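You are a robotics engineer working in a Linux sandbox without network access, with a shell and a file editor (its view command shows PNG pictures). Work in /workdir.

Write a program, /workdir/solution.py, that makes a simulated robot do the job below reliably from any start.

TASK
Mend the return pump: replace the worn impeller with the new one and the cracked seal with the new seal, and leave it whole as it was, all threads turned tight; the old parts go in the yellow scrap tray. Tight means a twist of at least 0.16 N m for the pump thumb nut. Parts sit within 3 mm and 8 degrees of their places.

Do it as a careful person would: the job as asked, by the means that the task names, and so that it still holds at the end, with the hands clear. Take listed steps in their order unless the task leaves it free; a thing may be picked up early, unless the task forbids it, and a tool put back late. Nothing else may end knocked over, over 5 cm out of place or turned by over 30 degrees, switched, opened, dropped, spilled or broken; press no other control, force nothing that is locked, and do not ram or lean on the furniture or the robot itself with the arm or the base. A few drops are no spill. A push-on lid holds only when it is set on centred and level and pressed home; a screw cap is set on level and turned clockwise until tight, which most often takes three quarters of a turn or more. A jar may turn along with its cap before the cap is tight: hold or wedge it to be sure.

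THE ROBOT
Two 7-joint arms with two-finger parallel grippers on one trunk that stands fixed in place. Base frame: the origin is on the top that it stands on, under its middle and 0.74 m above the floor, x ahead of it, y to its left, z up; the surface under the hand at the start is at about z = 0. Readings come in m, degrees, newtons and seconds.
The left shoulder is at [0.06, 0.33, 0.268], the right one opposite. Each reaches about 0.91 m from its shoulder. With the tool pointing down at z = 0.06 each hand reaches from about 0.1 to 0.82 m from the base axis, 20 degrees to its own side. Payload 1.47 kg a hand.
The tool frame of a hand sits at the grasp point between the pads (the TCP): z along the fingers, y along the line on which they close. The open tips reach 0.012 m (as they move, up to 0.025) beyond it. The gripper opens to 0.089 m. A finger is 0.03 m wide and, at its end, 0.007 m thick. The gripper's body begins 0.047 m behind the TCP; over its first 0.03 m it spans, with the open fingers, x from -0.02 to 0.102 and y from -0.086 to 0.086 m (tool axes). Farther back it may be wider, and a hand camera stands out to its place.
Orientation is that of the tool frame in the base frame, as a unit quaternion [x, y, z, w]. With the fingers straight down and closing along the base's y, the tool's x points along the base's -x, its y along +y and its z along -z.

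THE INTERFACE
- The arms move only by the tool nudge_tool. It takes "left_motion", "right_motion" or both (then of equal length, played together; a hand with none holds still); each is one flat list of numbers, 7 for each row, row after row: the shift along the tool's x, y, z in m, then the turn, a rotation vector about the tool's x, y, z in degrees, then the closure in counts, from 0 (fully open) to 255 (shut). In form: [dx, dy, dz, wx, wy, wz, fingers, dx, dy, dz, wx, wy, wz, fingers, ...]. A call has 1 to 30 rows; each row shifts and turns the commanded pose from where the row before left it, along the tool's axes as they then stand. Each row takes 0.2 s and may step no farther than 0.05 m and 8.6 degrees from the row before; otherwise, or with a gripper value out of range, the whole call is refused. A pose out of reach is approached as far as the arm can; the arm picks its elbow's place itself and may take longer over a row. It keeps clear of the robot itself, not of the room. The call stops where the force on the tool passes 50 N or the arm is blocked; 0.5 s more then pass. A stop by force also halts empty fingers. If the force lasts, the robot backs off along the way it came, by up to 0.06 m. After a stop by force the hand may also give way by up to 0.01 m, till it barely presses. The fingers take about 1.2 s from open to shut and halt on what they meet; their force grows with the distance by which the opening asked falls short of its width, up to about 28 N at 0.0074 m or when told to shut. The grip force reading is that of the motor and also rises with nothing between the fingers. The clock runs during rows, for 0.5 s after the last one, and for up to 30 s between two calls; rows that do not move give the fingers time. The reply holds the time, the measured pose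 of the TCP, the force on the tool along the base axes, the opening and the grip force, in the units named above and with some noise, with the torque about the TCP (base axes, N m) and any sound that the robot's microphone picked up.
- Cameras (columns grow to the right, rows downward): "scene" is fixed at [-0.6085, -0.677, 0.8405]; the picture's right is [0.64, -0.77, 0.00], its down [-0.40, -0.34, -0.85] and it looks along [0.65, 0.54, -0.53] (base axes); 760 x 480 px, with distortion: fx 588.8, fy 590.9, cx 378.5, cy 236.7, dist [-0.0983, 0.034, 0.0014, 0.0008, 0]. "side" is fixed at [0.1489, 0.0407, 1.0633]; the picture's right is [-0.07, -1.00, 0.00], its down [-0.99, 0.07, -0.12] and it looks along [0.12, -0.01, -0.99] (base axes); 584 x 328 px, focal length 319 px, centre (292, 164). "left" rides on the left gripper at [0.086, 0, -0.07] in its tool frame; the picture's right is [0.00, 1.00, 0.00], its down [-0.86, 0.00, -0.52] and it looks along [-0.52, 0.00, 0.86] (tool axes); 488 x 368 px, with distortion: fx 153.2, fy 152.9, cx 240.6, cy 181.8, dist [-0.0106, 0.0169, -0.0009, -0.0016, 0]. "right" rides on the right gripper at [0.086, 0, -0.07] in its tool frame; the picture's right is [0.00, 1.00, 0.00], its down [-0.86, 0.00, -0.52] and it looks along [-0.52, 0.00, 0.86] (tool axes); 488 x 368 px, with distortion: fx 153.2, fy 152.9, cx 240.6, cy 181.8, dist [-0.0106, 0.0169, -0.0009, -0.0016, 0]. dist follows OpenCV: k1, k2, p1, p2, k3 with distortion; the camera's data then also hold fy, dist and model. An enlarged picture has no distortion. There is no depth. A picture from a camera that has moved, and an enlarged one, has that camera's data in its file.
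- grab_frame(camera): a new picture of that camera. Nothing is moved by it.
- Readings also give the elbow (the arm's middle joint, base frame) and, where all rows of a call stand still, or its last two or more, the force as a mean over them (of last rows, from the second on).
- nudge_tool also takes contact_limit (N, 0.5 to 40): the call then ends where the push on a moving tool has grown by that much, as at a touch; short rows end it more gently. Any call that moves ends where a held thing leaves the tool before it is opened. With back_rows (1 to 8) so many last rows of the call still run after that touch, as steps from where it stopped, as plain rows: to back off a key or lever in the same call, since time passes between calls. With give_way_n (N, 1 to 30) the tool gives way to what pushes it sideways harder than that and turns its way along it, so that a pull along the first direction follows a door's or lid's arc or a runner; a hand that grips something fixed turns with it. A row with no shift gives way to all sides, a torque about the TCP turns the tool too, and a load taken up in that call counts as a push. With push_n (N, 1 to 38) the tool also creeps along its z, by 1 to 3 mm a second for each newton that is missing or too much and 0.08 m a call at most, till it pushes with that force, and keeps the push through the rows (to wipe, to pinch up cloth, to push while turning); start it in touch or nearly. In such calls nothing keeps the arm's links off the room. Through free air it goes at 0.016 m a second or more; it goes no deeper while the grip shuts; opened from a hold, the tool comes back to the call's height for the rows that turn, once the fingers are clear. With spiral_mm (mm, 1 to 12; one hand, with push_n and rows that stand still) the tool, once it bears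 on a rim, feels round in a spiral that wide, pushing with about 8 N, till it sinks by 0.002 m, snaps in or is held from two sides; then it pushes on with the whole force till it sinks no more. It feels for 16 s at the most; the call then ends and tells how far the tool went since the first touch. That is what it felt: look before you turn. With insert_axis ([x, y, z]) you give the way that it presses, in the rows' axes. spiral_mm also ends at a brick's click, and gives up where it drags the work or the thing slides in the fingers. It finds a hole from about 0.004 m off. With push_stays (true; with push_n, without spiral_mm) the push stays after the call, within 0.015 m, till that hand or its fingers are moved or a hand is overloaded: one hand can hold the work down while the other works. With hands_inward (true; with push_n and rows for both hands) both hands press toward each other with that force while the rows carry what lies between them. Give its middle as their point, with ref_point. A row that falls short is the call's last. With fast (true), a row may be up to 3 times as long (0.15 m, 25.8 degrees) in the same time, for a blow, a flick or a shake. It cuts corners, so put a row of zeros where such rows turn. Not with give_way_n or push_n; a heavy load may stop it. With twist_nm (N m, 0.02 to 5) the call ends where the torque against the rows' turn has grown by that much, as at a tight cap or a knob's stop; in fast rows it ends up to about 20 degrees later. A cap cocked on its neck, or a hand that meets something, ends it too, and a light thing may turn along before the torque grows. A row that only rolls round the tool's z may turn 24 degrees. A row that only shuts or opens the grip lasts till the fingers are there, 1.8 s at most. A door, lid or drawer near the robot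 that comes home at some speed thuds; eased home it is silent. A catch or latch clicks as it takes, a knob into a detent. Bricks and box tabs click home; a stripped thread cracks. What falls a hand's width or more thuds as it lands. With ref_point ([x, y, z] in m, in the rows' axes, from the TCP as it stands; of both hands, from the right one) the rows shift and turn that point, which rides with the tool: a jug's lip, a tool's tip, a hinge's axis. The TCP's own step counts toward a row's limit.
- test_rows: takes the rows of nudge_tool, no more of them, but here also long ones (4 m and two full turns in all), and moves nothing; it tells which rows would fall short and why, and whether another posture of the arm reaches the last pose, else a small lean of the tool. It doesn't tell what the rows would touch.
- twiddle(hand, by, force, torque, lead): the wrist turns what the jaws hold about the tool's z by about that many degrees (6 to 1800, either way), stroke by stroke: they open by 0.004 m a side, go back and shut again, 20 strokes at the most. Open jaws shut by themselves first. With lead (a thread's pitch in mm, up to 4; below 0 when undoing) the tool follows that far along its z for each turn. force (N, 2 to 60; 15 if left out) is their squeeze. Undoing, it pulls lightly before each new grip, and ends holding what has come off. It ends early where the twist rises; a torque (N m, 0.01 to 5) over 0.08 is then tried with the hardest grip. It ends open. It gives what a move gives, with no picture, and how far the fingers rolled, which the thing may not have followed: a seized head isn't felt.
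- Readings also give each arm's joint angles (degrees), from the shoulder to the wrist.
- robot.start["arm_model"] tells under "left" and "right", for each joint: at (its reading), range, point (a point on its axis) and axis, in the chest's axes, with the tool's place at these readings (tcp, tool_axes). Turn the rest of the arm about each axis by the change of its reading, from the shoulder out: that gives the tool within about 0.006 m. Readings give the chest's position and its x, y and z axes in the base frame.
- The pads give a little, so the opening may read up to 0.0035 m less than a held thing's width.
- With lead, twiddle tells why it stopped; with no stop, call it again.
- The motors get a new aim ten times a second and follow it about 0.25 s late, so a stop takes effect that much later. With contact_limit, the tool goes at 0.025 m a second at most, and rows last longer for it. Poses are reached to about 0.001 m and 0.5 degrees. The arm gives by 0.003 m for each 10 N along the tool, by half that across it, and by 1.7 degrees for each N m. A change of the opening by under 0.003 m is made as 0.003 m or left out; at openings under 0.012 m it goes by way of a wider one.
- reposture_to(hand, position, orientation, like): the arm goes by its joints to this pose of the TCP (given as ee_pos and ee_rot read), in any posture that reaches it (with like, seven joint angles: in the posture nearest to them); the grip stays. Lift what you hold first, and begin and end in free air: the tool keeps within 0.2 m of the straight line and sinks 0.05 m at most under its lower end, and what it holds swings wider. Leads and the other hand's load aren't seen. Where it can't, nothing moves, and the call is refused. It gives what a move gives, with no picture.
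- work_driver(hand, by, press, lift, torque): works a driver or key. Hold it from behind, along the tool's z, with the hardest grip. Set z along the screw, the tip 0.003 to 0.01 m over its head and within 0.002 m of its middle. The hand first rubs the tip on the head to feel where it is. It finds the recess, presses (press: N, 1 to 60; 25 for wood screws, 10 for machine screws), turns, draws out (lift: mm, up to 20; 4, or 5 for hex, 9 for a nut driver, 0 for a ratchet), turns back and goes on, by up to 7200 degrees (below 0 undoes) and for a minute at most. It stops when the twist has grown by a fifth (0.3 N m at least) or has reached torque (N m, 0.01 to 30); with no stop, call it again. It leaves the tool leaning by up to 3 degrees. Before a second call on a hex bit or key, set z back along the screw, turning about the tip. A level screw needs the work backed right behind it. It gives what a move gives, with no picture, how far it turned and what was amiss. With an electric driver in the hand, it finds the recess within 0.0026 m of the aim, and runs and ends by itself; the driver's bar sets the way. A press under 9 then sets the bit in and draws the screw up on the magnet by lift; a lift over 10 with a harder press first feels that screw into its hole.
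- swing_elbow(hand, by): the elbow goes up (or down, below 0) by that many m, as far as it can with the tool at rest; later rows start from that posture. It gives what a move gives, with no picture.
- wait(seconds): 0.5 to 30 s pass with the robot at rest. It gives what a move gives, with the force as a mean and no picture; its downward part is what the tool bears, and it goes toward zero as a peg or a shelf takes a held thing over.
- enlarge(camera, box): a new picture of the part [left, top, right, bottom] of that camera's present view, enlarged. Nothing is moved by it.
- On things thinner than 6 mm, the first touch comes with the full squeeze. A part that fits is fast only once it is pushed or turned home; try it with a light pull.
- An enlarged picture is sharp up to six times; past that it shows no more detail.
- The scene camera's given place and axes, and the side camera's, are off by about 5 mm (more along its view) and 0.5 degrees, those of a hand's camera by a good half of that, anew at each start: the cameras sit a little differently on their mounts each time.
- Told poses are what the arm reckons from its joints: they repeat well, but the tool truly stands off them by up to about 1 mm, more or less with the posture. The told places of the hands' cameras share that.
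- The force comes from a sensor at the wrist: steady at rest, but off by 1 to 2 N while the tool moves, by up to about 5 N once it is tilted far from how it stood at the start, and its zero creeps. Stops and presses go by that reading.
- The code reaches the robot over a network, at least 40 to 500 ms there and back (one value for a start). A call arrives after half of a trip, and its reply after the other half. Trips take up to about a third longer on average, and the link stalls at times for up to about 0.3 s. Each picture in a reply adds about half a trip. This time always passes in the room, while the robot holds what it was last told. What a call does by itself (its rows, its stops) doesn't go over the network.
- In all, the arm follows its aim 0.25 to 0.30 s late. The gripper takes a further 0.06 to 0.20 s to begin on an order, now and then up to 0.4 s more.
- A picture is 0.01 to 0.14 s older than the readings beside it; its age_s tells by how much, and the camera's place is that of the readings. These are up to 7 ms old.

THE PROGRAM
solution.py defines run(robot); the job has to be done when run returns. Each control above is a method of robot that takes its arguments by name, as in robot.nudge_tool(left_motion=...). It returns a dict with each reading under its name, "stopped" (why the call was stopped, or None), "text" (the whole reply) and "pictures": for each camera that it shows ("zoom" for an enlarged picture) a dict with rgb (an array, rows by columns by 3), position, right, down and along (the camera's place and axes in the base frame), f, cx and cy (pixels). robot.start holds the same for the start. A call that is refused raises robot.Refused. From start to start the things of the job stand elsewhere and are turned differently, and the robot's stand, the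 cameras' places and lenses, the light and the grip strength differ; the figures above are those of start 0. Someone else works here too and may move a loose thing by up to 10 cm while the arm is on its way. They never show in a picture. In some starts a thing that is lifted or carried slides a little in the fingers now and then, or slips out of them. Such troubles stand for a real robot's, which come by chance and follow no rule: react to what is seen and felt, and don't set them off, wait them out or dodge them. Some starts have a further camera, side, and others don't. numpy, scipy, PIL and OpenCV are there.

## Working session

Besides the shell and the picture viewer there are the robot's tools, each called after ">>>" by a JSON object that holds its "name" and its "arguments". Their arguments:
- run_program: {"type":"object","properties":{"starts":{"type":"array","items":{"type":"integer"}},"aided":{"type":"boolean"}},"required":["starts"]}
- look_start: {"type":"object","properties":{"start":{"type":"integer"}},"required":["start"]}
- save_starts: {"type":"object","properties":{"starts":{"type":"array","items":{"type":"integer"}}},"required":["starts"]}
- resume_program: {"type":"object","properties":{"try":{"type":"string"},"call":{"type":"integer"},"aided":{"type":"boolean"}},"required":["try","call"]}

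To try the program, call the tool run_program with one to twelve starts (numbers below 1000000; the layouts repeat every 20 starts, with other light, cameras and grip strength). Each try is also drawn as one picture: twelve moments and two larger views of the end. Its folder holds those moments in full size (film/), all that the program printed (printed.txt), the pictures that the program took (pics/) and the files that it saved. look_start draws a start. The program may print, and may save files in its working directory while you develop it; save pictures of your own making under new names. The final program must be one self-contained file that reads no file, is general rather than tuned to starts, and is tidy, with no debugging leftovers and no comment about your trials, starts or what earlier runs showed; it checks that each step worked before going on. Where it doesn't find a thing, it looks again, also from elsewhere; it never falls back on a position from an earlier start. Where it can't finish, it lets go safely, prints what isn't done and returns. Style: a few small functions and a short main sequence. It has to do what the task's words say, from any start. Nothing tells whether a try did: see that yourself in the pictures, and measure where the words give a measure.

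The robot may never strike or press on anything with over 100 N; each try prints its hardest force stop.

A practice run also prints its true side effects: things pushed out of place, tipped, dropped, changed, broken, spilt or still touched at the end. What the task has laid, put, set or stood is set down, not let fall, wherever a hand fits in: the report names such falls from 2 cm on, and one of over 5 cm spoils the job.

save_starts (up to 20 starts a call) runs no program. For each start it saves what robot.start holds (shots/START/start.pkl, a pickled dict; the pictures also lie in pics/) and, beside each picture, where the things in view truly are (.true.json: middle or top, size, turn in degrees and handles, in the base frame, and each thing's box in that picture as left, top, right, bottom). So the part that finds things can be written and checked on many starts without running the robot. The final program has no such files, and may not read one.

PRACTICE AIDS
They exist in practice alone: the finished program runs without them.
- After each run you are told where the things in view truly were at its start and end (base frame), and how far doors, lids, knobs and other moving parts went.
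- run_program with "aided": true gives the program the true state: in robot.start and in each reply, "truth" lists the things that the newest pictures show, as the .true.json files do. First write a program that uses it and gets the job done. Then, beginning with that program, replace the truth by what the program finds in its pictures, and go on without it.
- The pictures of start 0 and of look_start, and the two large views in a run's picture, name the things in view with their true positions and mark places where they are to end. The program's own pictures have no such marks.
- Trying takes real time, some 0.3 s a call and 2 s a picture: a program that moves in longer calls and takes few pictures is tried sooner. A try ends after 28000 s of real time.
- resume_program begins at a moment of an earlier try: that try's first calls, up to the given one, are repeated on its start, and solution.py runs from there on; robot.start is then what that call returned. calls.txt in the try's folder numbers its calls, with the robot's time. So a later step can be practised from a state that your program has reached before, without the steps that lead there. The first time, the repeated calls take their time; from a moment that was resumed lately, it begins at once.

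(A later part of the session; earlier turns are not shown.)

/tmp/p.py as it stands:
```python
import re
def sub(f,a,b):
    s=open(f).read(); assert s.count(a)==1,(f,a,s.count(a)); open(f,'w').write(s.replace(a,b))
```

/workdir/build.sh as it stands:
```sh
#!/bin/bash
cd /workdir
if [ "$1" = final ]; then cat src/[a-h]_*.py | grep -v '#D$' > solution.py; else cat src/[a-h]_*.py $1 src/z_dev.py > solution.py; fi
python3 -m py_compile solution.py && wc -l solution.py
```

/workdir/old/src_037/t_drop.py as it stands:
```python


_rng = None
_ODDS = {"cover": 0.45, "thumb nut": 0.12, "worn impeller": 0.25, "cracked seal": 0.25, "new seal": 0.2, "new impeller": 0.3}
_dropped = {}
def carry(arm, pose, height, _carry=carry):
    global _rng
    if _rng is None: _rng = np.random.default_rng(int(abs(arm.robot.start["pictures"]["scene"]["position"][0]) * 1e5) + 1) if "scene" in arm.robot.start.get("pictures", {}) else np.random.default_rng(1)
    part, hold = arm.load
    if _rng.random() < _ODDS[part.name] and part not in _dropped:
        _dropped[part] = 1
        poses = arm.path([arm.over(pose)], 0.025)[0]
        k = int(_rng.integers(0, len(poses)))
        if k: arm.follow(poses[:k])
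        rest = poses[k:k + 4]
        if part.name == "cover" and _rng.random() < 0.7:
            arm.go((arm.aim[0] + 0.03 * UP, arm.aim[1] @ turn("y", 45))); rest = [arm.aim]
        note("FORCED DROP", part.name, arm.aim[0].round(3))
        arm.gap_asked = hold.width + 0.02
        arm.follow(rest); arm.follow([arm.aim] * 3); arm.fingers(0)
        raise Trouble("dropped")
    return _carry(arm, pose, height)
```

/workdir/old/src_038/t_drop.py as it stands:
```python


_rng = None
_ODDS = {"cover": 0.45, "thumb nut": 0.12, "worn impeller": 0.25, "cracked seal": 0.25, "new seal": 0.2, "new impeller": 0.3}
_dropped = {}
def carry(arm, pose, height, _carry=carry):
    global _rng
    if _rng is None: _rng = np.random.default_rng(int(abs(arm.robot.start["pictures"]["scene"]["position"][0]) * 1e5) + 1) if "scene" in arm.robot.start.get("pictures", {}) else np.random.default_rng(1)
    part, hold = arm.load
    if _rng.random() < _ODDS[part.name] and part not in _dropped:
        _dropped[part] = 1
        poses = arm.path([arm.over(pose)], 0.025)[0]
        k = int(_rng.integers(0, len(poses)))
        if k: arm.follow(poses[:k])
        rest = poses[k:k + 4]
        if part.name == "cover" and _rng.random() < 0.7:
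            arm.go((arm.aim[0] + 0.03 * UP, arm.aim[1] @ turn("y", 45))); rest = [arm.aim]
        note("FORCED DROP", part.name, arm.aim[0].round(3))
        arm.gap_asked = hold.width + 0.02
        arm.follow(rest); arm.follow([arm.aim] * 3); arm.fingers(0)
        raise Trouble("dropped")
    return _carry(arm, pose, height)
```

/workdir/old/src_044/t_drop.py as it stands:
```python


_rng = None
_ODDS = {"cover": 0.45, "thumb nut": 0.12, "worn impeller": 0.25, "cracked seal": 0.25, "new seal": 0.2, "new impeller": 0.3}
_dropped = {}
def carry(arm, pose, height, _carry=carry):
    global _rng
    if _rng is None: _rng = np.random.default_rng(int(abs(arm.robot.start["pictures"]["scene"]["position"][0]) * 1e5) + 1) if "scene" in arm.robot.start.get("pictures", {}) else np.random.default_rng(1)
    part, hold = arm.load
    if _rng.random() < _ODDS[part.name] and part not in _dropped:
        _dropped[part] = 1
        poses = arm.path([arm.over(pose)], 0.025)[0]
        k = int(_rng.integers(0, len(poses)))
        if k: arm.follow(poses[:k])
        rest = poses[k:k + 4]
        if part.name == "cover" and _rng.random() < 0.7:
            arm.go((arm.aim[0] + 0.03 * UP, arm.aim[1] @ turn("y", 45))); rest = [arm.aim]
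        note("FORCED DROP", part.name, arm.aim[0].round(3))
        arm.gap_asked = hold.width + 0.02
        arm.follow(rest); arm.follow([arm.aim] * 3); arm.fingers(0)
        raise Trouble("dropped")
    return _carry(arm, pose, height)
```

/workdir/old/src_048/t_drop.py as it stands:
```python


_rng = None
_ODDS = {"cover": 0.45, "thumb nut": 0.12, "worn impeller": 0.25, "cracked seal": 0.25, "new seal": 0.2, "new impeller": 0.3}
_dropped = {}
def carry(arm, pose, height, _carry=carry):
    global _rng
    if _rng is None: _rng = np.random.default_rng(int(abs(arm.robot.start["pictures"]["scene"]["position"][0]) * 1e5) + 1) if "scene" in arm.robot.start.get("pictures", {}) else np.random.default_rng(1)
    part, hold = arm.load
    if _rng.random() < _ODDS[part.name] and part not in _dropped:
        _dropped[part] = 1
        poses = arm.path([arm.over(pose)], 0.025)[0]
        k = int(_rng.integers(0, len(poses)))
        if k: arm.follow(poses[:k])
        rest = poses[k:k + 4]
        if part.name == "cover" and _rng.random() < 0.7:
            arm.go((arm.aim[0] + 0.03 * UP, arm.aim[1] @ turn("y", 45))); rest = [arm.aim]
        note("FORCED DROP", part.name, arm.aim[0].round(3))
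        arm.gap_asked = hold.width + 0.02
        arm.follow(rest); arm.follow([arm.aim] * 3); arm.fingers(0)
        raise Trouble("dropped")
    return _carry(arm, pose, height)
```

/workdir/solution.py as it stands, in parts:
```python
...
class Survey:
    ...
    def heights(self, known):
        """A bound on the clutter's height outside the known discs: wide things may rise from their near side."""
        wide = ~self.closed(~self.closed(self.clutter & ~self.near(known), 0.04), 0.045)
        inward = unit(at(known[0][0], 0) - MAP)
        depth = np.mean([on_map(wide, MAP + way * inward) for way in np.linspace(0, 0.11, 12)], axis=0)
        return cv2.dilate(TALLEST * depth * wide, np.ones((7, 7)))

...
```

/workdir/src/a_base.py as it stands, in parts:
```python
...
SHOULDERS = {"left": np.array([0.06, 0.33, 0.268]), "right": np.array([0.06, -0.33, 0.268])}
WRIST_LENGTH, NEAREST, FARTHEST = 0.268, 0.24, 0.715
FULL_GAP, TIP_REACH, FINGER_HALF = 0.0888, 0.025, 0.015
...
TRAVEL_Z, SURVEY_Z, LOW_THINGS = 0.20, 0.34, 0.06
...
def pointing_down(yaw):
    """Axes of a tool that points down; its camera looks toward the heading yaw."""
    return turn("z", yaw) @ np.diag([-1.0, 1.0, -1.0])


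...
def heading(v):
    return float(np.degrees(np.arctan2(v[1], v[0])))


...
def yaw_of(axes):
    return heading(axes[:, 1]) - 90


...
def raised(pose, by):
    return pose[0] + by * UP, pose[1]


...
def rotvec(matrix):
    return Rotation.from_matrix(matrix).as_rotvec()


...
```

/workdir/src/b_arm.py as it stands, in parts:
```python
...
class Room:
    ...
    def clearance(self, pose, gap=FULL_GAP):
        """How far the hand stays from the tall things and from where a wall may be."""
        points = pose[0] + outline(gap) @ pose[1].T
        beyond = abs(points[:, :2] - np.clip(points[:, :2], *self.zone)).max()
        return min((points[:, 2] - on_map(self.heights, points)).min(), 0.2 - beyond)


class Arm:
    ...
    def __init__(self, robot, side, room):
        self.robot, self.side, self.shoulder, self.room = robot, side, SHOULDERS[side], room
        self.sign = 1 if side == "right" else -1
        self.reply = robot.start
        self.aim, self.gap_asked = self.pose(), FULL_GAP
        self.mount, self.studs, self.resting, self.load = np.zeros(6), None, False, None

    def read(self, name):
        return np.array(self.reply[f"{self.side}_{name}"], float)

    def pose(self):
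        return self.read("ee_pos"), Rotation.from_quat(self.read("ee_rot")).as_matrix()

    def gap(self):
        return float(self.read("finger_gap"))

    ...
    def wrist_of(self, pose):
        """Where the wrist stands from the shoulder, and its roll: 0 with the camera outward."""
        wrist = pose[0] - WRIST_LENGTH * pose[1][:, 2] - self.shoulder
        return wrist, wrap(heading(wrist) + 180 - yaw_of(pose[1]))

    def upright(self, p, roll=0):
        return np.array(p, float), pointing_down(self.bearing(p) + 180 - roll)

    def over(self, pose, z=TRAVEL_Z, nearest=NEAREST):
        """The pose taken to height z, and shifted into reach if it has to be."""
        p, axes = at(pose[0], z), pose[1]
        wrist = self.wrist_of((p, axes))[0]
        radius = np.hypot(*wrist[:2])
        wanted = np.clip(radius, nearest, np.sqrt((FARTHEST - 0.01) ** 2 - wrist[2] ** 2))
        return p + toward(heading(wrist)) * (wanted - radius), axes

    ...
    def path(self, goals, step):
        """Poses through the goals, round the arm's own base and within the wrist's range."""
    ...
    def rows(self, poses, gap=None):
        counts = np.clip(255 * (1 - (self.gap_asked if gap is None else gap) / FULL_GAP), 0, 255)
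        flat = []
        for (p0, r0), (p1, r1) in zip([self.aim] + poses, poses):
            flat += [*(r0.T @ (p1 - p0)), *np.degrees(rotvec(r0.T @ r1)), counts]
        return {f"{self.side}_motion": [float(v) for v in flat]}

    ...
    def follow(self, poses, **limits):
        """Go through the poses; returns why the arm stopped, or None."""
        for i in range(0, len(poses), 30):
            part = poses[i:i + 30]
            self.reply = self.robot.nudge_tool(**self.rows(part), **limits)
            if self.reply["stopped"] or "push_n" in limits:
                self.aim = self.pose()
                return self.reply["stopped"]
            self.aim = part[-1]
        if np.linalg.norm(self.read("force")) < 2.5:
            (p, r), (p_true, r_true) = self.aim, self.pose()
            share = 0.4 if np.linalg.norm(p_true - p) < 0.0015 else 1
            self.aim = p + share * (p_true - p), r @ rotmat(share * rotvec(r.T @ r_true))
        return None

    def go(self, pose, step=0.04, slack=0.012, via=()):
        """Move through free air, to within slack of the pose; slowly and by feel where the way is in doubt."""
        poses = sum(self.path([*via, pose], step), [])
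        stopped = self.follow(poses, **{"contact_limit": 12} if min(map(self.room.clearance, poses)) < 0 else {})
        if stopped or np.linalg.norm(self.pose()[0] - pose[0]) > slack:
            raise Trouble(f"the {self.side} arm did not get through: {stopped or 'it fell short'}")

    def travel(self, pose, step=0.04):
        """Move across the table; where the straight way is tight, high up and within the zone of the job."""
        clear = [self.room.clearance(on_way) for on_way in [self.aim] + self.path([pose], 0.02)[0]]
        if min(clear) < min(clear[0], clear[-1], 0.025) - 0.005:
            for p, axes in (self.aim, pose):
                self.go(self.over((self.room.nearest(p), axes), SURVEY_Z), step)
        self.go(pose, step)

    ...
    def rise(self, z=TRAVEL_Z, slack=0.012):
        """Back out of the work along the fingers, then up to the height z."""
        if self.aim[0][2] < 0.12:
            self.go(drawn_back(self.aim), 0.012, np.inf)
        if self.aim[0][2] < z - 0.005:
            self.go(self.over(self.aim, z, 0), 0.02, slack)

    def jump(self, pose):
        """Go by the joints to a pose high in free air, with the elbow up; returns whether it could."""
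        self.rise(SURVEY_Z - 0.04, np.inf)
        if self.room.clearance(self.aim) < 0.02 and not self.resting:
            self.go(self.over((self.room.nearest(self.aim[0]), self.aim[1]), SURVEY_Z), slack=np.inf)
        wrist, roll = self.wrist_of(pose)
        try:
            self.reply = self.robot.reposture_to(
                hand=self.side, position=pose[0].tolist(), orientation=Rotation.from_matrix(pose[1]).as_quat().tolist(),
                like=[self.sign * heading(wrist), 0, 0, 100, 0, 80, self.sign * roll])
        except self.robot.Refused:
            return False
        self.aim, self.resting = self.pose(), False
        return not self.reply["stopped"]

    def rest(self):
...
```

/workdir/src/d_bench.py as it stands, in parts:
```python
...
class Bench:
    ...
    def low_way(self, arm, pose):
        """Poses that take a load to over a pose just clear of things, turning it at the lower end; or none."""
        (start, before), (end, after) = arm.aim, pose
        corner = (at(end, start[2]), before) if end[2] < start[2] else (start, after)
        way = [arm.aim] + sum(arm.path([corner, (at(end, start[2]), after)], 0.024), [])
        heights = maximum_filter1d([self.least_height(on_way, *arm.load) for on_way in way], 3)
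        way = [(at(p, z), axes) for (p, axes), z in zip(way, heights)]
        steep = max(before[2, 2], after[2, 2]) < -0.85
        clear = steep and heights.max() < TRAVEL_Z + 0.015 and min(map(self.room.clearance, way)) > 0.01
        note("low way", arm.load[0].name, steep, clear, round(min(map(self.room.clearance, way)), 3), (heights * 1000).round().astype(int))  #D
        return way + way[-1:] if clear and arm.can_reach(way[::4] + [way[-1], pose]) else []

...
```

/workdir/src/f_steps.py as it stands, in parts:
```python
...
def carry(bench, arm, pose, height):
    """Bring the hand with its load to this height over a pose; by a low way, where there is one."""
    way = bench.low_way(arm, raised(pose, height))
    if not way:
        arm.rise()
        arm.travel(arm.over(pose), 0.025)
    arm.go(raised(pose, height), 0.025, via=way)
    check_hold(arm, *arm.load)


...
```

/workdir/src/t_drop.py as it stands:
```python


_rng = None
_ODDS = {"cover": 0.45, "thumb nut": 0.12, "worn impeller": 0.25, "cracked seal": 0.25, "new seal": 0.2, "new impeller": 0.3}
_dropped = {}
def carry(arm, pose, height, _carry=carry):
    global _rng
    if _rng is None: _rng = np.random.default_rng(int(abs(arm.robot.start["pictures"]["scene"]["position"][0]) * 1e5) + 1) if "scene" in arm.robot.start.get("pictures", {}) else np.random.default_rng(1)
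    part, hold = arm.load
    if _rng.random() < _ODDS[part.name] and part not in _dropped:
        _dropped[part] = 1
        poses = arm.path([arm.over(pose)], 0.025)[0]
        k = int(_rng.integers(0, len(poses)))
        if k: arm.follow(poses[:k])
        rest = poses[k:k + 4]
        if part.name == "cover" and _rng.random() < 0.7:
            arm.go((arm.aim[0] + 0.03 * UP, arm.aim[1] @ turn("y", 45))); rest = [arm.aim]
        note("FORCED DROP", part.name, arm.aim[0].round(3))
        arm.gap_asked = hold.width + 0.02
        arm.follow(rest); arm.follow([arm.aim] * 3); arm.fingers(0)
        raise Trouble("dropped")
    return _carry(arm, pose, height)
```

```bash
cd /workdir; cat > /tmp/e2.py <<'E'
import sys; sys.path.insert(0,'/tmp')
from p import sub
b='src/b_arm.py'
sub('src/a_base.py','WRIST_LENGTH, NEAREST, FARTHEST = 0.268, 0.24, 0.715','WRIST_LENGTH, NEAREST, STRETCHED, FARTHEST = 0.268, 0.24, 0.44, 0.715')
sub(b,'''        self.mount, self.studs, self.resting, self.load = np.zeros(6), None, False, None

''','''        self.mount, self.studs, self.resting, self.load, self.nearest = np.zeros(6), None, False, None, 0

    def drive(self, control, **arguments):
        """Call a control; returns why it stopped. An arm whose elbow has met the room keeps stretched from then on."""
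        self.reply = control(**arguments)
        if "arm on something outside" in str(self.reply["stopped"]):
            self.nearest = STRETCHED
        return self.reply["stopped"]

''')
sub(b,'''    def gap(self):''','''    def is_at(self, pose):
        p, axes = self.pose()
        return np.linalg.norm(p - pose[0]) + 0.1 * np.linalg.norm(rotvec(axes.T @ pose[1])) < 0.012

    def gap(self):''')
sub(b,'np.clip(radius, nearest, np.sqrt','np.clip(radius, max(nearest, self.nearest), np.sqrt')
sub(b,'''            self.reply = self.robot.nudge_tool(**self.rows(part), **limits)
            if self.reply["stopped"] or "push_n" in limits:
                self.aim = self.pose()
                return self.reply["stopped"]
''','''            stopped = self.drive(self.robot.nudge_tool, **self.rows(part), **limits)
            if stopped or "push_n" in limits or not self.is_at(part[-1]):
                self.aim = self.pose()
                return stopped
''')
sub(b,'''then up to the height z."""''','''then up to the height z; an empty hand comes upright."""''')
sub(b,'''            self.go(self.over(self.aim, z, 0), 0.02, slack)
''','''            axes = self.aim[1] if self.load else pointing_down(yaw_of(self.aim[1]))
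            self.go(self.over((self.aim[0], axes), z), 0.02, slack)
''')
sub(b,'''        try:
            self.reply = self.robot.reposture_to(
                hand=self.side, position=pose[0].tolist(), orientation=Rotation.from_matrix(pose[1]).as_quat().tolist(),
                like=[self.sign * heading(wrist), 0, 0, 100, 0, 80, self.sign * roll])
''','''        try:
            stopped = self.drive(self.robot.reposture_to, hand=self.side, position=pose[0].tolist(),
                                 orientation=Rotation.from_matrix(pose[1]).as_quat().tolist(),
                                 like=[self.sign * heading(wrist), 0, 0, 100, 0, 80, self.sign * roll])
''')
sub(b,'''        return not self.reply["stopped"]
''','''        return not stopped
''')
d='src/d_bench.py'
sub(d,'''        steep = max(before[2, 2], after[2, 2]) < -0.85
        clear = steep and heights.max() < TRAVEL_Z + 0.015 and min(map(self.room.clearance, way)) > 0.01
''','''        steep = max(before[2, 2], after[2, 2]) < -0.85
        clear = steep and all(on_way[0][2] < TRAVEL_Z + 0.015 and self.room.clearance(on_way) > 0.01
                              and np.linalg.norm(arm.wrist_of(on_way)[0]) < FARTHEST for on_way in way)
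''')
sub('src/f_steps.py','''    way = bench.low_way(arm, raised(pose, height))
    if not way:
        arm.rise()
        arm.travel(arm.over(pose), 0.025)
    arm.go(raised(pose, height), 0.025, via=way)
''','''    goal = raised(pose, height)
    way = bench.low_way(arm, goal)
    if way:
        arm.go(goal, 0.025, np.inf, way)
    if not arm.is_at(goal):
        arm.rise()
        arm.travel(arm.over(pose), 0.025)
        arm.go(goal, 0.02)
''')
E
python3 /tmp/e2.py; ./build.sh final; awk 'length>120' solution.py; ./build.sh; sed -n '/def follow/,/def fingers/p' src/b_arm.py; rm -rf old/src_049; cp -r src old/src_049
```

```text
1587 solution.py
1676 solution.py
    def follow(self, poses, **limits):
        """Go through the poses; returns why the arm stopped, or None."""
        for i in range(0, len(poses), 30):
            part = poses[i:i + 30]
            stopped = self.drive(self.robot.nudge_tool, **self.rows(part), **limits)
            if stopped or "push_n" in limits or not self.is_at(part[-1]):
                self.aim = self.pose()
                return stopped
            self.aim = part[-1]
        if np.linalg.norm(self.read("force")) < 2.5:
            (p, r), (p_true, r_true) = self.aim, self.pose()
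            share = 0.4 if np.linalg.norm(p_true - p) < 0.0015 else 1
            self.aim = p + share * (p_true - p), r @ rotmat(share * rotvec(r.T @ r_true))
        return None

    def go(self, pose, step=0.04, slack=0.012, via=()):
        """Move through free air, to within slack of the pose; slowly and by feel where the way is in doubt."""
        poses = sum(self.path([*via, pose], step), [])
        stopped = self.follow(poses, **{"contact_limit": 12} if min(map(self.room.clearance, poses)) < 0 else {})
        if stopped or np.linalg.norm(self.pose()[0] - pose[0]) > slack:
            raise Trouble(f"the {self.side} arm did not get through: {stopped or 'it fell short'}")

    def travel(self, pose, step=0.04):
        """Move across the table; where the straight way is tight, high up and within the zone of the job."""
        clear = [self.room.clearance(on_way) for on_way in [self.aim] + self.path([pose], 0.02)[0]]
        if min(clear) < min(clear[0], clear[-1], 0.025) - 0.005:
            for p, axes in (self.aim, pose):
                self.go(self.over((self.room.nearest(p), axes), SURVEY_Z), step)
        self.go(pose, step)

    def settle(self, pose):
        """Move through free air, to a fraction of a millimetre."""
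        for _ in range(3):
            self.go(pose)
            if apart(self.pose()[0], pose[0]) < 0.0005:
                break

    def touch(self, pose, force=3, step=0.003):
        """Move toward the pose until something is felt; returns the height then left over it."""
        self.follow(self.path([pose], step)[0], contact_limit=force)
        return self.pose()[0][2] - pose[0][2]

    def rise(self, z=TRAVEL_Z, slack=0.012):
        """Back out of the work along the fingers, then up to the height z; an empty hand comes upright."""
        if self.aim[0][2] < 0.12:
            self.go(drawn_back(self.aim), 0.012, np.inf)
        if self.aim[0][2] < z - 0.005:
            axes = self.aim[1] if self.load else pointing_down(yaw_of(self.aim[1]))
            self.go(self.over((self.aim[0], axes), z), 0.02, slack)

    def jump(self, pose):
        """Go by the joints to a pose high in free air, with the elbow up; returns whether it could."""
        self.rise(SURVEY_Z - 0.04, np.inf)
        if self.room.clearance(self.aim) < 0.02 and not self.resting:
            self.go(self.over((self.room.nearest(self.aim[0]), self.aim[1]), SURVEY_Z), slack=np.inf)
        wrist, roll = self.wrist_of(pose)
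        try:
            stopped = self.drive(self.robot.reposture_to, hand=self.side, position=pose[0].tolist(),
                                 orientation=Rotation.from_matrix(pose[1]).as_quat().tolist(),
                                 like=[self.sign * heading(wrist), 0, 0, 100, 0, 80, self.sign * roll])
        except self.robot.Refused:
            return False
        self.aim, self.resting = self.pose(), False
        return not stopped

    def rest(self):
        """Stand the arm up, out of the other one's way."""
        if not self.resting:
            p, axes = self.upright(at(self.shoulder + 0.48 * toward(25 * self.sign), 0.85))
            self.resting = self.jump((p, axes @ turn("y", 70)))

    def fingers(self, gap):
```

```bash
cd /workdir; python3 - <<'E'
s=open('src/t_drop.py').read()
s=s.replace('def carry(arm, pose, height, _carry=carry):','def carry(bench, arm, pose, height, _carry=carry):').replace('return _carry(arm, pose, height)','return _carry(bench, arm, pose, height)')
s=s.replace('''        poses = arm.path([arm.over(pose)], 0.025)[0]
''','''        poses = bench.low_way(arm, raised(pose, height))
        if poses: poses = sum(arm.path(poses, 0.025), [])
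        else: arm.rise(); poses = arm.path([arm.over(pose)], 0.025)[0]
''')
s=s.replace('_rng.random() < 0.7','_rng.random() < 0.4')
open('src/t_drop.py','w').write(s)
E
./build.sh src/t_drop.py
```

```text
1700 solution.py
```

>>> {"name": "run_program", "arguments": {"starts": [233,213,229,234,238,202,200,208,217,222,225,228], "aided": true}}

```text
start 233: the program ran to its end; ended at 1899 s after 1047 calls; force stops 0; side effects: none; picture: runs/049_start233/film.png
truly, at the start (base frame, m): new seal middle [0.359, -0.09, 0.02], turned -151.0 degrees; new impeller middle [0.456, -0.121, 0.015], turned -131.0 degrees; pump cover middle [0.57, 0.103, 0.108], turned 180.0 degrees; pump thumb nut middle [0.618, 0.09, 0.118], turned 180.0 degrees; pump thumb nut middle [0.522, 0.09, 0.118], turned 180.0 degrees; svc scrap top [0.808, 0.067, 0.004], turned 149.0 degrees; spares board middle [0.394, -0.07, 0.016], turned -151.0 degrees; pump leaflet middle [0.651, -0.27, 0.133], turned -178.0 degrees
truly, at the end (base frame, m): new seal middle [0.57, 0.09, 0.08], turned -2.0 degrees; new impeller middle [0.57, 0.09, 0.07], turned -165.0 degrees; pump cover middle [0.571, 0.102, 0.108], turned 180.0 degrees; pump thumb nut middle [0.998, -0.059, 0.009], turned 61.0 degrees; pump thumb nut middle [0.522, 0.09, 0.118], turned -136.0 degrees; worn impeller middle [0.826, 0.055, 0.02], turned 165.0 degrees; cracked seal middle [0.772, 0.09, 0.007], turned 101.0 degrees; svc scrap top [0.808, 0.067, 0.004], turned 149.0 degrees
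Trouble: dropped
Trouble: the new seal is not in the fingers
Trouble: the new seal is not in the fingers
Trouble: the new impeller is not to be seen where it was
Trouble: dropped
Trouble: the thumb nut is not in the fingers
Trouble: neither arm has a way to move the thumb nut
Trouble: neither arm has a way to move the thumb nut
Trouble: neither arm has a way to move the thumb nut
Trouble: neither arm has a way to move the thumb nut
Trouble: neither arm has a way to move the thumb nut
Trouble: neither arm has a way to move the thumb nut
Trouble: neither arm has a way to move the thumb nut
Trouble: neither arm has a way to move the thumb nut
Trouble: neither arm has a way to move the thumb nut
Trouble: neither arm has a way to move the thumb nut
Trouble: neither arm has a way to move the thumb nut
Not done: screw the second nut on, tighten the first nut, tighten the second nut

start 213: the program ran to its end; ended at 1958 s after 964 calls; force stops 0; side effects: none; picture: runs/049_start213/film.png
truly, at the start (base frame, m): new seal middle [0.359, -0.09, 0.02], turned -151.0 degrees; new impeller middle [0.456, -0.121, 0.015], turned -131.0 degrees; pump cover middle [0.57, 0.103, 0.108], turned 180.0 degrees; pump thumb nut middle [0.618, 0.09, 0.118], turned 180.0 degrees; pump thumb nut middle [0.522, 0.09, 0.118], turned 180.0 degrees; svc scrap top [0.808, 0.067, 0.004], turned 149.0 degrees; spares board middle [0.394, -0.07, 0.016], turned -151.0 degrees; pump leaflet middle [0.651, -0.27, 0.133], turned -178.0 degrees
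truly, at the end (base frame, m): new seal middle [0.57, 0.089, 0.081], turned -83.0 degrees; new impeller middle [0.57, 0.089, 0.07], turned 0.0 degrees; pump cover middle [0.571, 0.103, 0.108], turned 180.0 degrees; pump thumb nut middle [0.618, 0.09, 0.118], turned -164.0 degrees; pump thumb nut middle [0.522, 0.09, 0.118], turned -162.0 degrees; worn impeller middle [0.826, 0.057, 0.019], turned -160.0 degrees; cracked seal middle [0.773, 0.089, 0.007], turned 105.0 degrees; svc scrap top [0.808, 0.066, 0.004], turned 149.0 degrees
Trouble: dropped
Trouble: the new seal is not in the fingers
Trouble: something is in the way of the fingers at the new seal
Trouble: the new seal is not in the fingers
Trouble: the new seal is not in the fingers
Trouble: something is in the way of the fingers at the new seal
Trouble: the new seal is not in the fingers
Trouble: the new impeller is not to be seen where it was
Trouble: dropped
Trouble: the new impeller is not in the fingers
The pump is mended.

start 229: the program ran to its end; ended at 1984 s after 964 calls; force stops 0; side effects: none; picture: runs/049_start229/film.png
truly, at the start (base frame, m): new seal middle [0.27, -0.22, 0.02], turned -90.0 degrees; new impeller middle [0.164, -0.138, 0.026], turned 73.0 degrees; pump cover middle [0.147, 0.07, 0.108], turned -90.0 degrees; pump thumb nut middle [0.16, 0.118, 0.118], turned -90.0 degrees; pump thumb nut middle [0.16, 0.022, 0.118], turned -90.0 degrees; svc scrap top [0.259, 0.341, 0.004], turned -130.0 degrees; pump leaflet middle [0.467, -0.06, 0.133], turned -82.0 degrees; yellow scrap tray middle [0.259, 0.341, 0.015], turned -130.0 degrees; spares board middle [0.27, -0.18, 0.016], turned -90.0 degrees
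truly, at the end (base frame, m): new seal middle [0.16, 0.07, 0.081], turned -135.0 degrees; new impeller middle [0.161, 0.07, 0.07], turned -31.0 degrees; pump cover middle [0.147, 0.071, 0.108], turned -90.0 degrees; pump thumb nut middle [0.16, 0.118, 0.118], turned 30.0 degrees; pump thumb nut middle [0.16, 0.022, 0.118], turned -72.0 degrees; worn impeller middle [0.282, 0.357, 0.02], turned -103.0 degrees; cracked seal middle [0.239, 0.312, 0.007], turned -150.0 degrees; svc scrap top [0.259, 0.341, 0.004], turned -130.0 degrees
Trouble: dropped
Trouble: the cover is not in the fingers
Trouble: dropped
Trouble: the new impeller is not in the fingers
Trouble: dropped
Trouble: the thumb nut is not in the fingers
The pump is mended.

start 234: the program ran to its end; ended at 1474 s after 891 calls; force stops 0; side effects: none; picture: runs/049_start234/film.png
truly, at the start (base frame, m): new seal middle [0.237, -0.267, 0.02], turned -97.0 degrees; new impeller middle [0.126, -0.094, 0.026], turned -143.0 degrees; pump cover middle [0.147, 0.07, 0.108], turned -90.0 degrees; pump thumb nut middle [0.16, 0.118, 0.118], turned -90.0 degrees; pump thumb nut middle [0.16, 0.022, 0.118], turned -90.0 degrees; svc scrap top [0.192, 0.308, 0.004], turned -98.0 degrees; pump leaflet middle [0.448, 0.063, 0.133], turned -92.0 degrees; yellow scrap tray middle [0.192, 0.308, 0.015], turned -98.0 degrees; spares board middle [0.242, -0.227, 0.016], turned -97.0 degrees
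truly, at the end (base frame, m): new seal middle [0.16, 0.07, 0.081], turned -171.0 degrees; new impeller middle [0.159, 0.07, 0.07], turned 85.0 degrees; pump cover middle [0.147, 0.07, 0.108], turned -90.0 degrees; pump thumb nut middle [0.16, 0.118, 0.118], turned 71.0 degrees; pump thumb nut middle [0.16, 0.022, 0.118], turned -148.0 degrees; worn impeller middle [0.199, 0.361, 0.03], turned -151.0 degrees; cracked seal middle [0.185, 0.281, 0.031], turned 174.0 degrees; svc scrap top [0.196, 0.321, 0.004], turned -99.0 degrees
Trouble: dropped
Trouble: the thumb nut is not in the fingers
Trouble: dropped
Trouble: the cracked seal is not in the fingers
Trouble: dropped
Trouble: the new impeller is not in the fingers
The pump is mended.

start 238: the program ran to its end; ended at 1599 s after 781 calls; force stops 0; side effects: none; picture: runs/049_start238/film.png
truly, at the start (base frame, m): new seal middle [0.262, -0.224, 0.02], turned -100.0 degrees; new impeller middle [0.057, -0.09, 0.026], turned -117.0 degrees; pump cover middle [0.147, 0.07, 0.108], turned -90.0 degrees; pump thumb nut middle [0.16, 0.118, 0.118], turned -90.0 degrees; pump thumb nut middle [0.16, 0.022, 0.118], turned -90.0 degrees; svc scrap top [0.215, 0.316, 0.004], turned -122.0 degrees; pump leaflet middle [0.469, 0.186, 0.133], turned -84.0 degrees; yellow scrap tray middle [0.215, 0.316, 0.015], turned -122.0 degrees; spares board middle [0.269, -0.184, 0.016], turned -100.0 degrees
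truly, at the end (base frame, m): new seal middle [0.161, 0.071, 0.081], turned -144.0 degrees; new impeller middle [0.16, 0.07, 0.07], turned -15.0 degrees; pump cover middle [0.147, 0.071, 0.108], turned -90.0 degrees; pump thumb nut middle [0.16, 0.118, 0.118], turned -69.0 degrees; pump thumb nut middle [0.16, 0.022, 0.118], turned -82.0 degrees; worn impeller middle [0.235, 0.352, 0.03], turned -90.0 degrees; svc scrap top [0.215, 0.316, 0.004], turned -122.0 degrees
Trouble: dropped
Trouble: the cover is not in the fingers
Trouble: the new impeller is not in the fingers
Trouble: dropped
Trouble: the new impeller is not in the fingers
The pump is mended.

start 202: the program ran to its end; ended at 3135 s after 1822 calls; force stops 0; side effects: none; picture: runs/049_start202/film.png
truly, at the start (base frame, m): new seal middle [0.204, -0.356, 0.02], turned -111.0 degrees; new impeller middle [0.12, -0.129, 0.026], turned 124.0 degrees; pump cover middle [0.097, -0.03, 0.108], turned -90.0 degrees; pump thumb nut middle [0.11, 0.018, 0.118], turned -90.0 degrees; pump thumb nut middle [0.11, -0.078, 0.118], turned -90.0 degrees; svc scrap top [0.214, 0.275, 0.004], turned -87.0 degrees; pump leaflet middle [0.452, -0.098, 0.133], turned -96.0 degrees; spares board middle [0.218, -0.319, 0.016], turned -111.0 degrees
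truly, at the end (base frame, m): new seal middle [0.111, -0.03, 0.081], turned 79.0 degrees; new impeller middle [0.11, -0.03, 0.07], turned 154.0 degrees; pump cover middle [0.098, -0.03, 0.108], turned -90.0 degrees; pump thumb nut middle [0.11, 0.018, 0.118], turned -94.0 degrees; pump thumb nut middle [0.11, -0.078, 0.118], turned -72.0 degrees; worn impeller middle [0.211, 0.317, 0.03], turned -120.0 degrees; svc scrap top [0.214, 0.275, 0.004], turned -87.0 degrees
Trouble: the left arm did not get through: stopped in row 9 (left hand): the held thing left the tool; the commanded pose is now the measured one
Trouble: the new seal is not in the fingers
Trouble: dropped
Trouble: the cover is not in the fingers
Trouble: dropped
Trouble: the thumb nut is not in the fingers
Trouble: dropped
Trouble: the thumb nut is not in the fingers
Trouble: the right arm did not get through: stopped in row 1 (right hand): the held thing left the tool; the commanded pose is now the measured one
Trouble: the thumb nut is not in the fingers
Trouble: the thumb nut is nowhere to be seen
Trouble: the thumb nut is nowhere to be seen
Trouble: the thumb nut is nowhere to be seen
Trouble: the thumb nut is nowhere to be seen
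Trouble: the thumb nut is nowhere to be seen
Trouble: the thumb nut is nowhere to be seen
The pump is mended.

start 200: the program ran to its end; ended at 1442 s after 877 calls; force stops 0; side effects: svc seal old was dropped, not set down; cracked seal was let fall 5 cm into its place; picture: runs/049_start200/film.png
truly, at the start (base frame, m): new seal middle [0.273, -0.354, 0.02], turned -78.0 degrees; new impeller middle [0.27, -0.054, 0.026], turned -58.0 degrees; pump cover middle [0.197, -0.03, 0.108], turned -90.0 degrees; pump thumb nut middle [0.21, 0.018, 0.118], turned -90.0 degrees; pump thumb nut middle [0.21, -0.078, 0.118], turned -90.0 degrees; svc scrap top [0.188, 0.192, 0.004], turned -54.0 degrees; pump leaflet middle [0.561, 0.042, 0.133], turned -99.0 degrees; spares board middle [0.264, -0.315, 0.016], turned -78.0 degrees
truly, at the end (base frame, m): new seal middle [0.21, -0.03, 0.081], turned -166.0 degrees; new impeller middle [0.21, -0.03, 0.07], turned -102.0 degrees; pump cover middle [0.196, -0.03, 0.108], turned -90.0 degrees; pump thumb nut middle [0.21, 0.018, 0.118], turned 77.0 degrees; pump thumb nut middle [0.21, -0.078, 0.118], turned -111.0 degrees; worn impeller middle [0.163, 0.226, 0.03], turned -135.0 degrees; cracked seal middle [0.219, 0.129, 0.025], turned -120.0 degrees; svc scrap top [0.188, 0.192, 0.004], turned -54.0 degrees
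Trouble: dropped
Trouble: the thumb nut is not in the fingers
Trouble: dropped
Trouble: the cracked seal is not in the fingers
Trouble: the left arm did not get through: stopped in row 1 (left hand): the held thing left the tool; the commanded pose is now the measured one
Trouble: the new seal is not in the fingers
Trouble: dropped
Trouble: the new seal is not in the fingers
Trouble: the left arm did not get through: stopped in row 10 (left hand): the held thing left the tool; the commanded pose is now the measured one
Trouble: the new seal is not in the fingers
The pump is mended.

start 208: the program ran to its end; ended at 1281 s after 713 calls; force stops 0; side effects: none; picture: runs/049_start208/film.png
truly, at the start (base frame, m): new seal middle [0.265, -0.296, 0.02], turned -70.0 degrees; new impeller middle [0.275, -0.44, 0.026], turned 136.0 degrees; pump cover middle [0.147, -0.08, 0.108], turned -90.0 degrees; pump thumb nut middle [0.16, -0.032, 0.118], turned -90.0 degrees; pump thumb nut middle [0.16, -0.128, 0.118], turned -90.0 degrees; svc scrap top [0.217, 0.097, 0.004], turned -102.0 degrees; pump leaflet middle [0.452, -0.002, 0.133], turned -85.0 degrees; yellow scrap tray middle [0.217, 0.097, 0.015], turned -102.0 degrees
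truly, at the end (base frame, m): new seal middle [0.16, -0.08, 0.081], turned -132.0 degrees; new impeller middle [0.16, -0.08, 0.07], turned -119.0 degrees; pump cover middle [0.147, -0.08, 0.108], turned -90.0 degrees; pump thumb nut middle [0.16, -0.032, 0.118], turned -77.0 degrees; pump thumb nut middle [0.16, -0.128, 0.118], turned -80.0 degrees; worn impeller middle [0.222, 0.136, 0.03], turned -45.0 degrees; cracked seal middle [0.209, 0.062, 0.007], turned -10.0 degrees; svc scrap top [0.217, 0.096, 0.004], turned -102.0 degrees
Trouble: dropped
Trouble: the cover is not in the fingers
Trouble: dropped
Trouble: the new seal is not in the fingers
Trouble: the thumb nut is not in the fingers
The pump is mended.

start 217: the program ran to its end; ended at 1104 s after 599 calls; force stops 0; side effects: none; picture: runs/049_start217/film.png
truly, at the start (base frame, m): new seal middle [0.144, -0.224, 0.02], turned -101.0 degrees; new impeller middle [0.347, -0.237, 0.026], turned -84.0 degrees; pump cover middle [0.147, 0.07, 0.108], turned -90.0 degrees; pump thumb nut middle [0.16, 0.118, 0.118], turned -90.0 degrees; pump thumb nut middle [0.16, 0.022, 0.118], turned -90.0 degrees; svc scrap top [0.217, 0.325, 0.004], turned -73.0 degrees; pump leaflet middle [0.487, 0.09, 0.133], turned -106.0 degrees; yellow scrap tray middle [0.217, 0.325, 0.015], turned -73.0 degrees
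truly, at the end (base frame, m): new seal middle [0.161, 0.07, 0.081], turned -164.0 degrees; new impeller middle [0.16, 0.07, 0.07], turned 7.0 degrees; pump cover middle [0.147, 0.07, 0.108], turned -90.0 degrees; pump thumb nut middle [0.16, 0.118, 0.118], turned -81.0 degrees; pump thumb nut middle [0.16, 0.022, 0.118], turned -49.0 degrees; worn impeller middle [0.205, 0.366, 0.03], turned -161.0 degrees; cracked seal middle [0.229, 0.291, 0.007], turned -149.0 degrees; svc scrap top [0.217, 0.325, 0.004], turned -73.0 degrees
The pump is mended.

start 222: the program ran to its end; ended at 1337 s after 711 calls; force stops 0; side effects: none; picture: runs/049_start222/film.png
truly, at the start (base frame, m): new seal middle [0.204, -0.356, 0.02], turned -111.0 degrees; new impeller middle [0.12, -0.129, 0.026], turned 123.0 degrees; pump cover middle [0.097, -0.03, 0.108], turned -90.0 degrees; pump thumb nut middle [0.11, 0.018, 0.118], turned -90.0 degrees; pump thumb nut middle [0.11, -0.078, 0.118], turned -90.0 degrees; svc scrap top [0.214, 0.275, 0.004], turned -87.0 degrees; pump leaflet middle [0.451, -0.098, 0.133], turned -96.0 degrees; spares board middle [0.218, -0.319, 0.016], turned -111.0 degrees; yellow scrap tray middle [0.214, 0.275, 0.015], turned -87.0 degrees
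truly, at the end (base frame, m): new seal middle [0.109, -0.03, 0.081], turned -160.0 degrees; new impeller middle [0.11, -0.031, 0.07], turned 154.0 degrees; pump cover middle [0.097, -0.03, 0.108], turned -90.0 degrees; pump thumb nut middle [0.11, 0.018, 0.118], turned -69.0 degrees; pump thumb nut middle [0.11, -0.078, 0.118], turned -30.0 degrees; worn impeller middle [0.214, 0.318, 0.03], turned -120.0 degrees; cracked seal middle [0.216, 0.24, 0.007], turned 15.0 degrees; svc scrap top [0.214, 0.276, 0.004], turned -86.0 degrees
Trouble: the cracked seal is not in the fingers
Trouble: the cracked seal is not in the fingers
Trouble: dropped
Trouble: the cracked seal is not in the fingers
The pump is mended.

start 225: the program ran to its end; ended at 2172 s after 1428 calls; force stops 1, the hardest at 109 N; side effects: none; picture: runs/049_start225/film.png
truly, at the start (base frame, m): new seal middle [0.211, -0.133, 0.02], turned -64.0 degrees; new impeller middle [0.199, -0.278, 0.026], turned 124.0 degrees; pump cover middle [0.147, 0.12, 0.108], turned -90.0 degrees; pump thumb nut middle [0.16, 0.168, 0.118], turned -90.0 degrees; pump thumb nut middle [0.16, 0.072, 0.118], turned -90.0 degrees; svc scrap top [0.276, 0.325, 0.004], turned -101.0 degrees; pump leaflet middle [0.499, -0.001, 0.133], turned -100.0 degrees; spares board middle [0.193, -0.097, 0.016], turned -64.0 degrees; yellow scrap tray middle [0.276, 0.325, 0.015], turned -101.0 degrees
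truly, at the end (base frame, m): new seal middle [0.16, 0.121, 0.081], turned 24.0 degrees; new impeller middle [0.16, 0.119, 0.07], turned 34.0 degrees; pump cover middle [0.147, 0.12, 0.108], turned -90.0 degrees; pump thumb nut middle [0.16, 0.168, 0.118], turned -69.0 degrees; pump thumb nut middle [-0.104, -0.186, 0.012], turned 41.0 degrees; worn impeller middle [0.282, 0.351, 0.02], turned -102.0 degrees; cracked seal middle [0.271, 0.291, 0.007], turned -135.0 degrees; svc scrap top [0.276, 0.326, 0.004], turned -101.0 degrees
Trouble: dropped
Trouble: the cover is not in the fingers
Trouble: dropped
Trouble: the thumb nut is not in the fingers
Trouble: neither arm has a way to move the thumb nut
Trouble: neither arm has a way to move the thumb nut
Trouble: neither arm has a way to move the thumb nut
Trouble: neither arm has a way to move the thumb nut
Trouble: neither arm has a way to move the thumb nut
Trouble: neither arm has a way to move the thumb nut
Trouble: neither arm has a way to move the thumb nut
Trouble: neither arm has a way to move the thumb nut
Trouble: neither arm has a way to move the thumb nut
Trouble: neither arm has a way to move the thumb nut
Trouble: neither arm has a way to move the thumb nut
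Not done: screw the second nut on, tighten the first nut, tighten the second nut

start 228: the program ran to its end; ended at 1044 s after 591 calls; force stops 0; side effects: none; picture: runs/049_start228/film.png
truly, at the start (base frame, m): new seal middle [0.265, -0.296, 0.02], turned -70.0 degrees; new impeller middle [0.275, -0.44, 0.026], turned 136.0 degrees; pump cover middle [0.147, -0.08, 0.108], turned -90.0 degrees; pump thumb nut middle [0.16, -0.032, 0.118], turned -90.0 degrees; pump thumb nut middle [0.16, -0.128, 0.118], turned -90.0 degrees; svc scrap top [0.217, 0.097, 0.004], turned -102.0 degrees; pump leaflet middle [0.452, -0.002, 0.133], turned -85.0 degrees
truly, at the end (base frame, m): new seal middle [0.16, -0.08, 0.081], turned -133.0 degrees; new impeller middle [0.159, -0.08, 0.07], turned -118.0 degrees; pump cover middle [0.148, -0.08, 0.108], turned -90.0 degrees; pump thumb nut middle [0.16, -0.032, 0.118], turned -31.0 degrees; pump thumb nut middle [0.16, -0.128, 0.118], turned -57.0 degrees; worn impeller middle [0.223, 0.136, 0.03], turned -90.0 degrees; cracked seal middle [0.211, 0.062, 0.007], turned -16.0 degrees; svc scrap top [0.217, 0.096, 0.004], turned -102.0 degrees
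The pump is mended.
```

```bash
cd /workdir; grep -a -c "leant on" runs/049_*/log.txt | grep -v ":0"; grep -a -n "force on the tool passed\|hardest" runs/049_start225/log.txt | head -3 | cut -c1-420; n=$(grep -a -n "stops so far" runs/049_start225/log.txt | head -1 | cut -d: -f1); sed -n "$((n-32)),$((n+6))p" runs/049_start225/log.txt | cut -c1-235
```

```text
runs/049_start202/log.txt:3
runs/049_start225/log.txt:1
1339:1110 rep r t 1746.6 [-0.1058, -0.0834, 0.4709] F [0.8, -0.9, -0.9] gap 0.0887 0.1 q [108, -46, 1, 122, 18, 86, -22]  ['stops so far: 2, the hardest at 109 N', "stopped (right hand): the force on the tool passed its limit at 109 N (the readings are from after the stop) (hand on the robot's body); the commanded"]
1341:1112 rep r t 1749.2 [-0.2108, -0.0934, 0.3404] F [0.8, -1.3, -0.4] gap 0.0887 0.1 q [134, -23, 4, 121, 2, 82, -2]  ['stops so far: 2, the hardest at 109 N']
1342:1113 nud r t 1750.2 [-0.2106, -0.0932, 0.3404] F [0.7, -1.0, -0.5] gap 0.0887 0.1 q [134, -23, 4, 121, 2, 82, -2]  ['stops so far: 2, the hardest at 109 N']
697 test left left hand would fall short: row 5, 6, 7 (row 5: the arm would meet the robot's body; short by 0.08 m and 35.0 degrees; another posture of the arm reaches the la
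698 test left left hand would fall short: row 4, 5, 6, 7 (row 4: the arm would meet the other arm; short by 0.11 m and 3.0 degrees; another posture of the arm reaches the las
699 test left left hand would fall short: row 4, 5, 6 (row 4: the arm would meet the other arm; short by 0.067 m and 3.0 degrees; another posture of the arm reaches the last 
700 test left left hand would fall short: row 3, 4, 5, 6 (row 3: the arm would meet the other arm; short by 0.032 m and 1.0 degrees; another posture of the arm reaches the la
701 test left left hand would fall short: row 5, 6, 7 (row 5: the arm would meet the other arm; short by 0.028 m and 12.0 degrees; no clear posture reaches the last pose from
702 test left left hand would fall short: row 4, 5, 6, 7 (row 4: the arm would meet the other arm; short by 0.062 m and 25.0 degrees; no clear posture reaches the last pose f
703 test left left hand would fall short: row 4, 5, 6, 7 (row 4: the arm would meet the other arm; short by 0.045 m and 20.0 degrees; no clear posture reaches the last pose f
704 test left left hand would fall short: row 4, 5, 6 (row 4: the arm would meet the other arm; short by 0.112 m and 6.0 degrees; no clear posture reaches the last pose from 
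705 test left left hand would fall short: row 3, 4, 5, 6 (row 3: the arm would meet the other arm; short by 0.032 m and 2.0 degrees; another posture of the arm reaches the la
706 test left left hand would fall short: row 4, 5, 6 (row 4: the arm would meet the other arm; short by 0.079 m and 5.0 degrees; no clear posture reaches the last pose from 
# TROUBLE neither arm has a way to move the thumb nut
707 nud l t 1212.2 [0.2156, 0.005, 0.3402] F [0.6, -0.6, 0.1] gap 0.0887 0.0 q [62, -23, 1, 121, 1, 82, -1]  
# STEP screw the second nut on after call 707
708 rep l t 1214.8 [-0.1026, -0.1879, 0.3402] F [0.1, -0.6, 0.2] gap 0.0887 0.2 q [105, 13, 3, 82, -1, 85, 1]  
709 nud l t 1216.6 [-0.1039, -0.1867, 0.3401] F [0.0, -0.3, 0.1] gap 0.0887 0.1 q [105, 13, 3, 82, -1, 85, 1]  
710 test left left hand would fall short: row 2, 3, 4, 5 (row 2: the arm would meet the other arm; short by 0.014 m and 12.0 degrees; another posture of the arm reaches the l
711 test left left hand would fall short: row 2 (row 2: the arm would meet the other arm; short by 0.067 m and 0.0 degrees; another posture of the arm reaches the last pose)
712 test left ok
713 nud l t 1221.1 [-0.1034, -0.1876, 0.2] F [-0.1, -0.6, 0.3] gap 0.0887 0.2 q [95, 16, 14, 102, -4, 63, -117]  
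714 pic left
715 nud l t 1223.5 [-0.1033, -0.187, 0.3009] F [0.0, -0.7, 0.3] gap 0.0887 0.1 q [94, 13, 16, 89, -4, 78, -118]  
716 rep l t 1227.0 [0.4946, 0.1276, 0.85] F [0.0, 0.2, 0.0] gap 0.0887 0.1 q [42, -2, -16, 46, -2, 66, 0]  
717 rep r t 1229.9 [-0.2105, -0.0948, 0.3399] F [-0.5, -0.2, -1.0] gap 0.0887 0.1 q [134, -23, 4, 121, 1, 82, -1]  
718 nud r t 1231.7 [-0.2115, -0.0934, 0.3394] F [-0.5, -0.5, -0.5] gap 0.0887 0.0 q [134, -23, 4, 121, 2, 82, -2]  
719 test right ok
720 nud r t 1235.7 [-0.166, -0.1325, 0.2003] F [-0.7, -0.4, -0.3] gap 0.0887 0.1 q [153, -34, -13, 151, -8, 62, -113]  
721 pic right
722 test right ok
723 nud r t 1240.2 [-0.166, -0.1324, 0.2005] F [-0.3, -0.6, -0.7] gap 0.0887 0.0 q [127, -33, 11, 151, 7, 62, -5]  
724 pic right
# fit thumb nut guess [-0.104 -0.187  0.012] 3 score 0.39 [-0.104 -0.187  0.013] 92
725 nud r t 1246.2 [-0.1657, -0.1327, 0.3001] F [-0.2, -0.6, -0.8] gap 0.0887 0.1 q [127, -36, 9, 137, 5, 79, -5]  
726 rep r t 1247.7 [-0.128, -0.1371, 0.34] F [-0.9, -0.9, -1.4] gap 0.0887 0.1 q [116, -43, 6, 135, 14, 88, 7]  ['stops so far: 1', "stopped (right hand): the arm was blocked (arm near the robot's body); the commanded pose is now the m
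727 rep r t 1251.3 [0.495, -0.1278, 0.8498] F [-0.7, -0.3, -0.3] gap 0.0887 0.0 q [27, -2, -2, 46, 0, 66, 0]  ['stops so far: 1']
728 rep l t 1253.9 [0.2152, 0.005, 0.3398] F [0.3, -0.7, 0.4] gap 0.0887 0.1 q [62, -23, 2, 121, 1, 82, 0]  ['stops so far: 1']
729 test left left hand would fall short: row 3, 4, 5, 6 (row 3: the arm would meet the robot's body; short by 0.081 m and 10.0 degrees; another posture of the arm reaches th
730 test left left hand would fall short: row 3, 4, 5, 6, 7 (row 3: the arm would meet the robot's body; short by 0.098 m and 14.0 degrees; another posture of the arm reaches
731 test left left hand would fall short: row 3, 4, 5, 6 (row 3: the arm would meet the robot's body; short by 0.054 m and 7.0 degrees; another posture of the arm reaches the
732 test left left hand would fall short: row 3, 4, 5, 6 (row 3: the arm would meet the robot's body; short by 0.1 m and 11.0 degrees; another posture of the arm reaches the 
```

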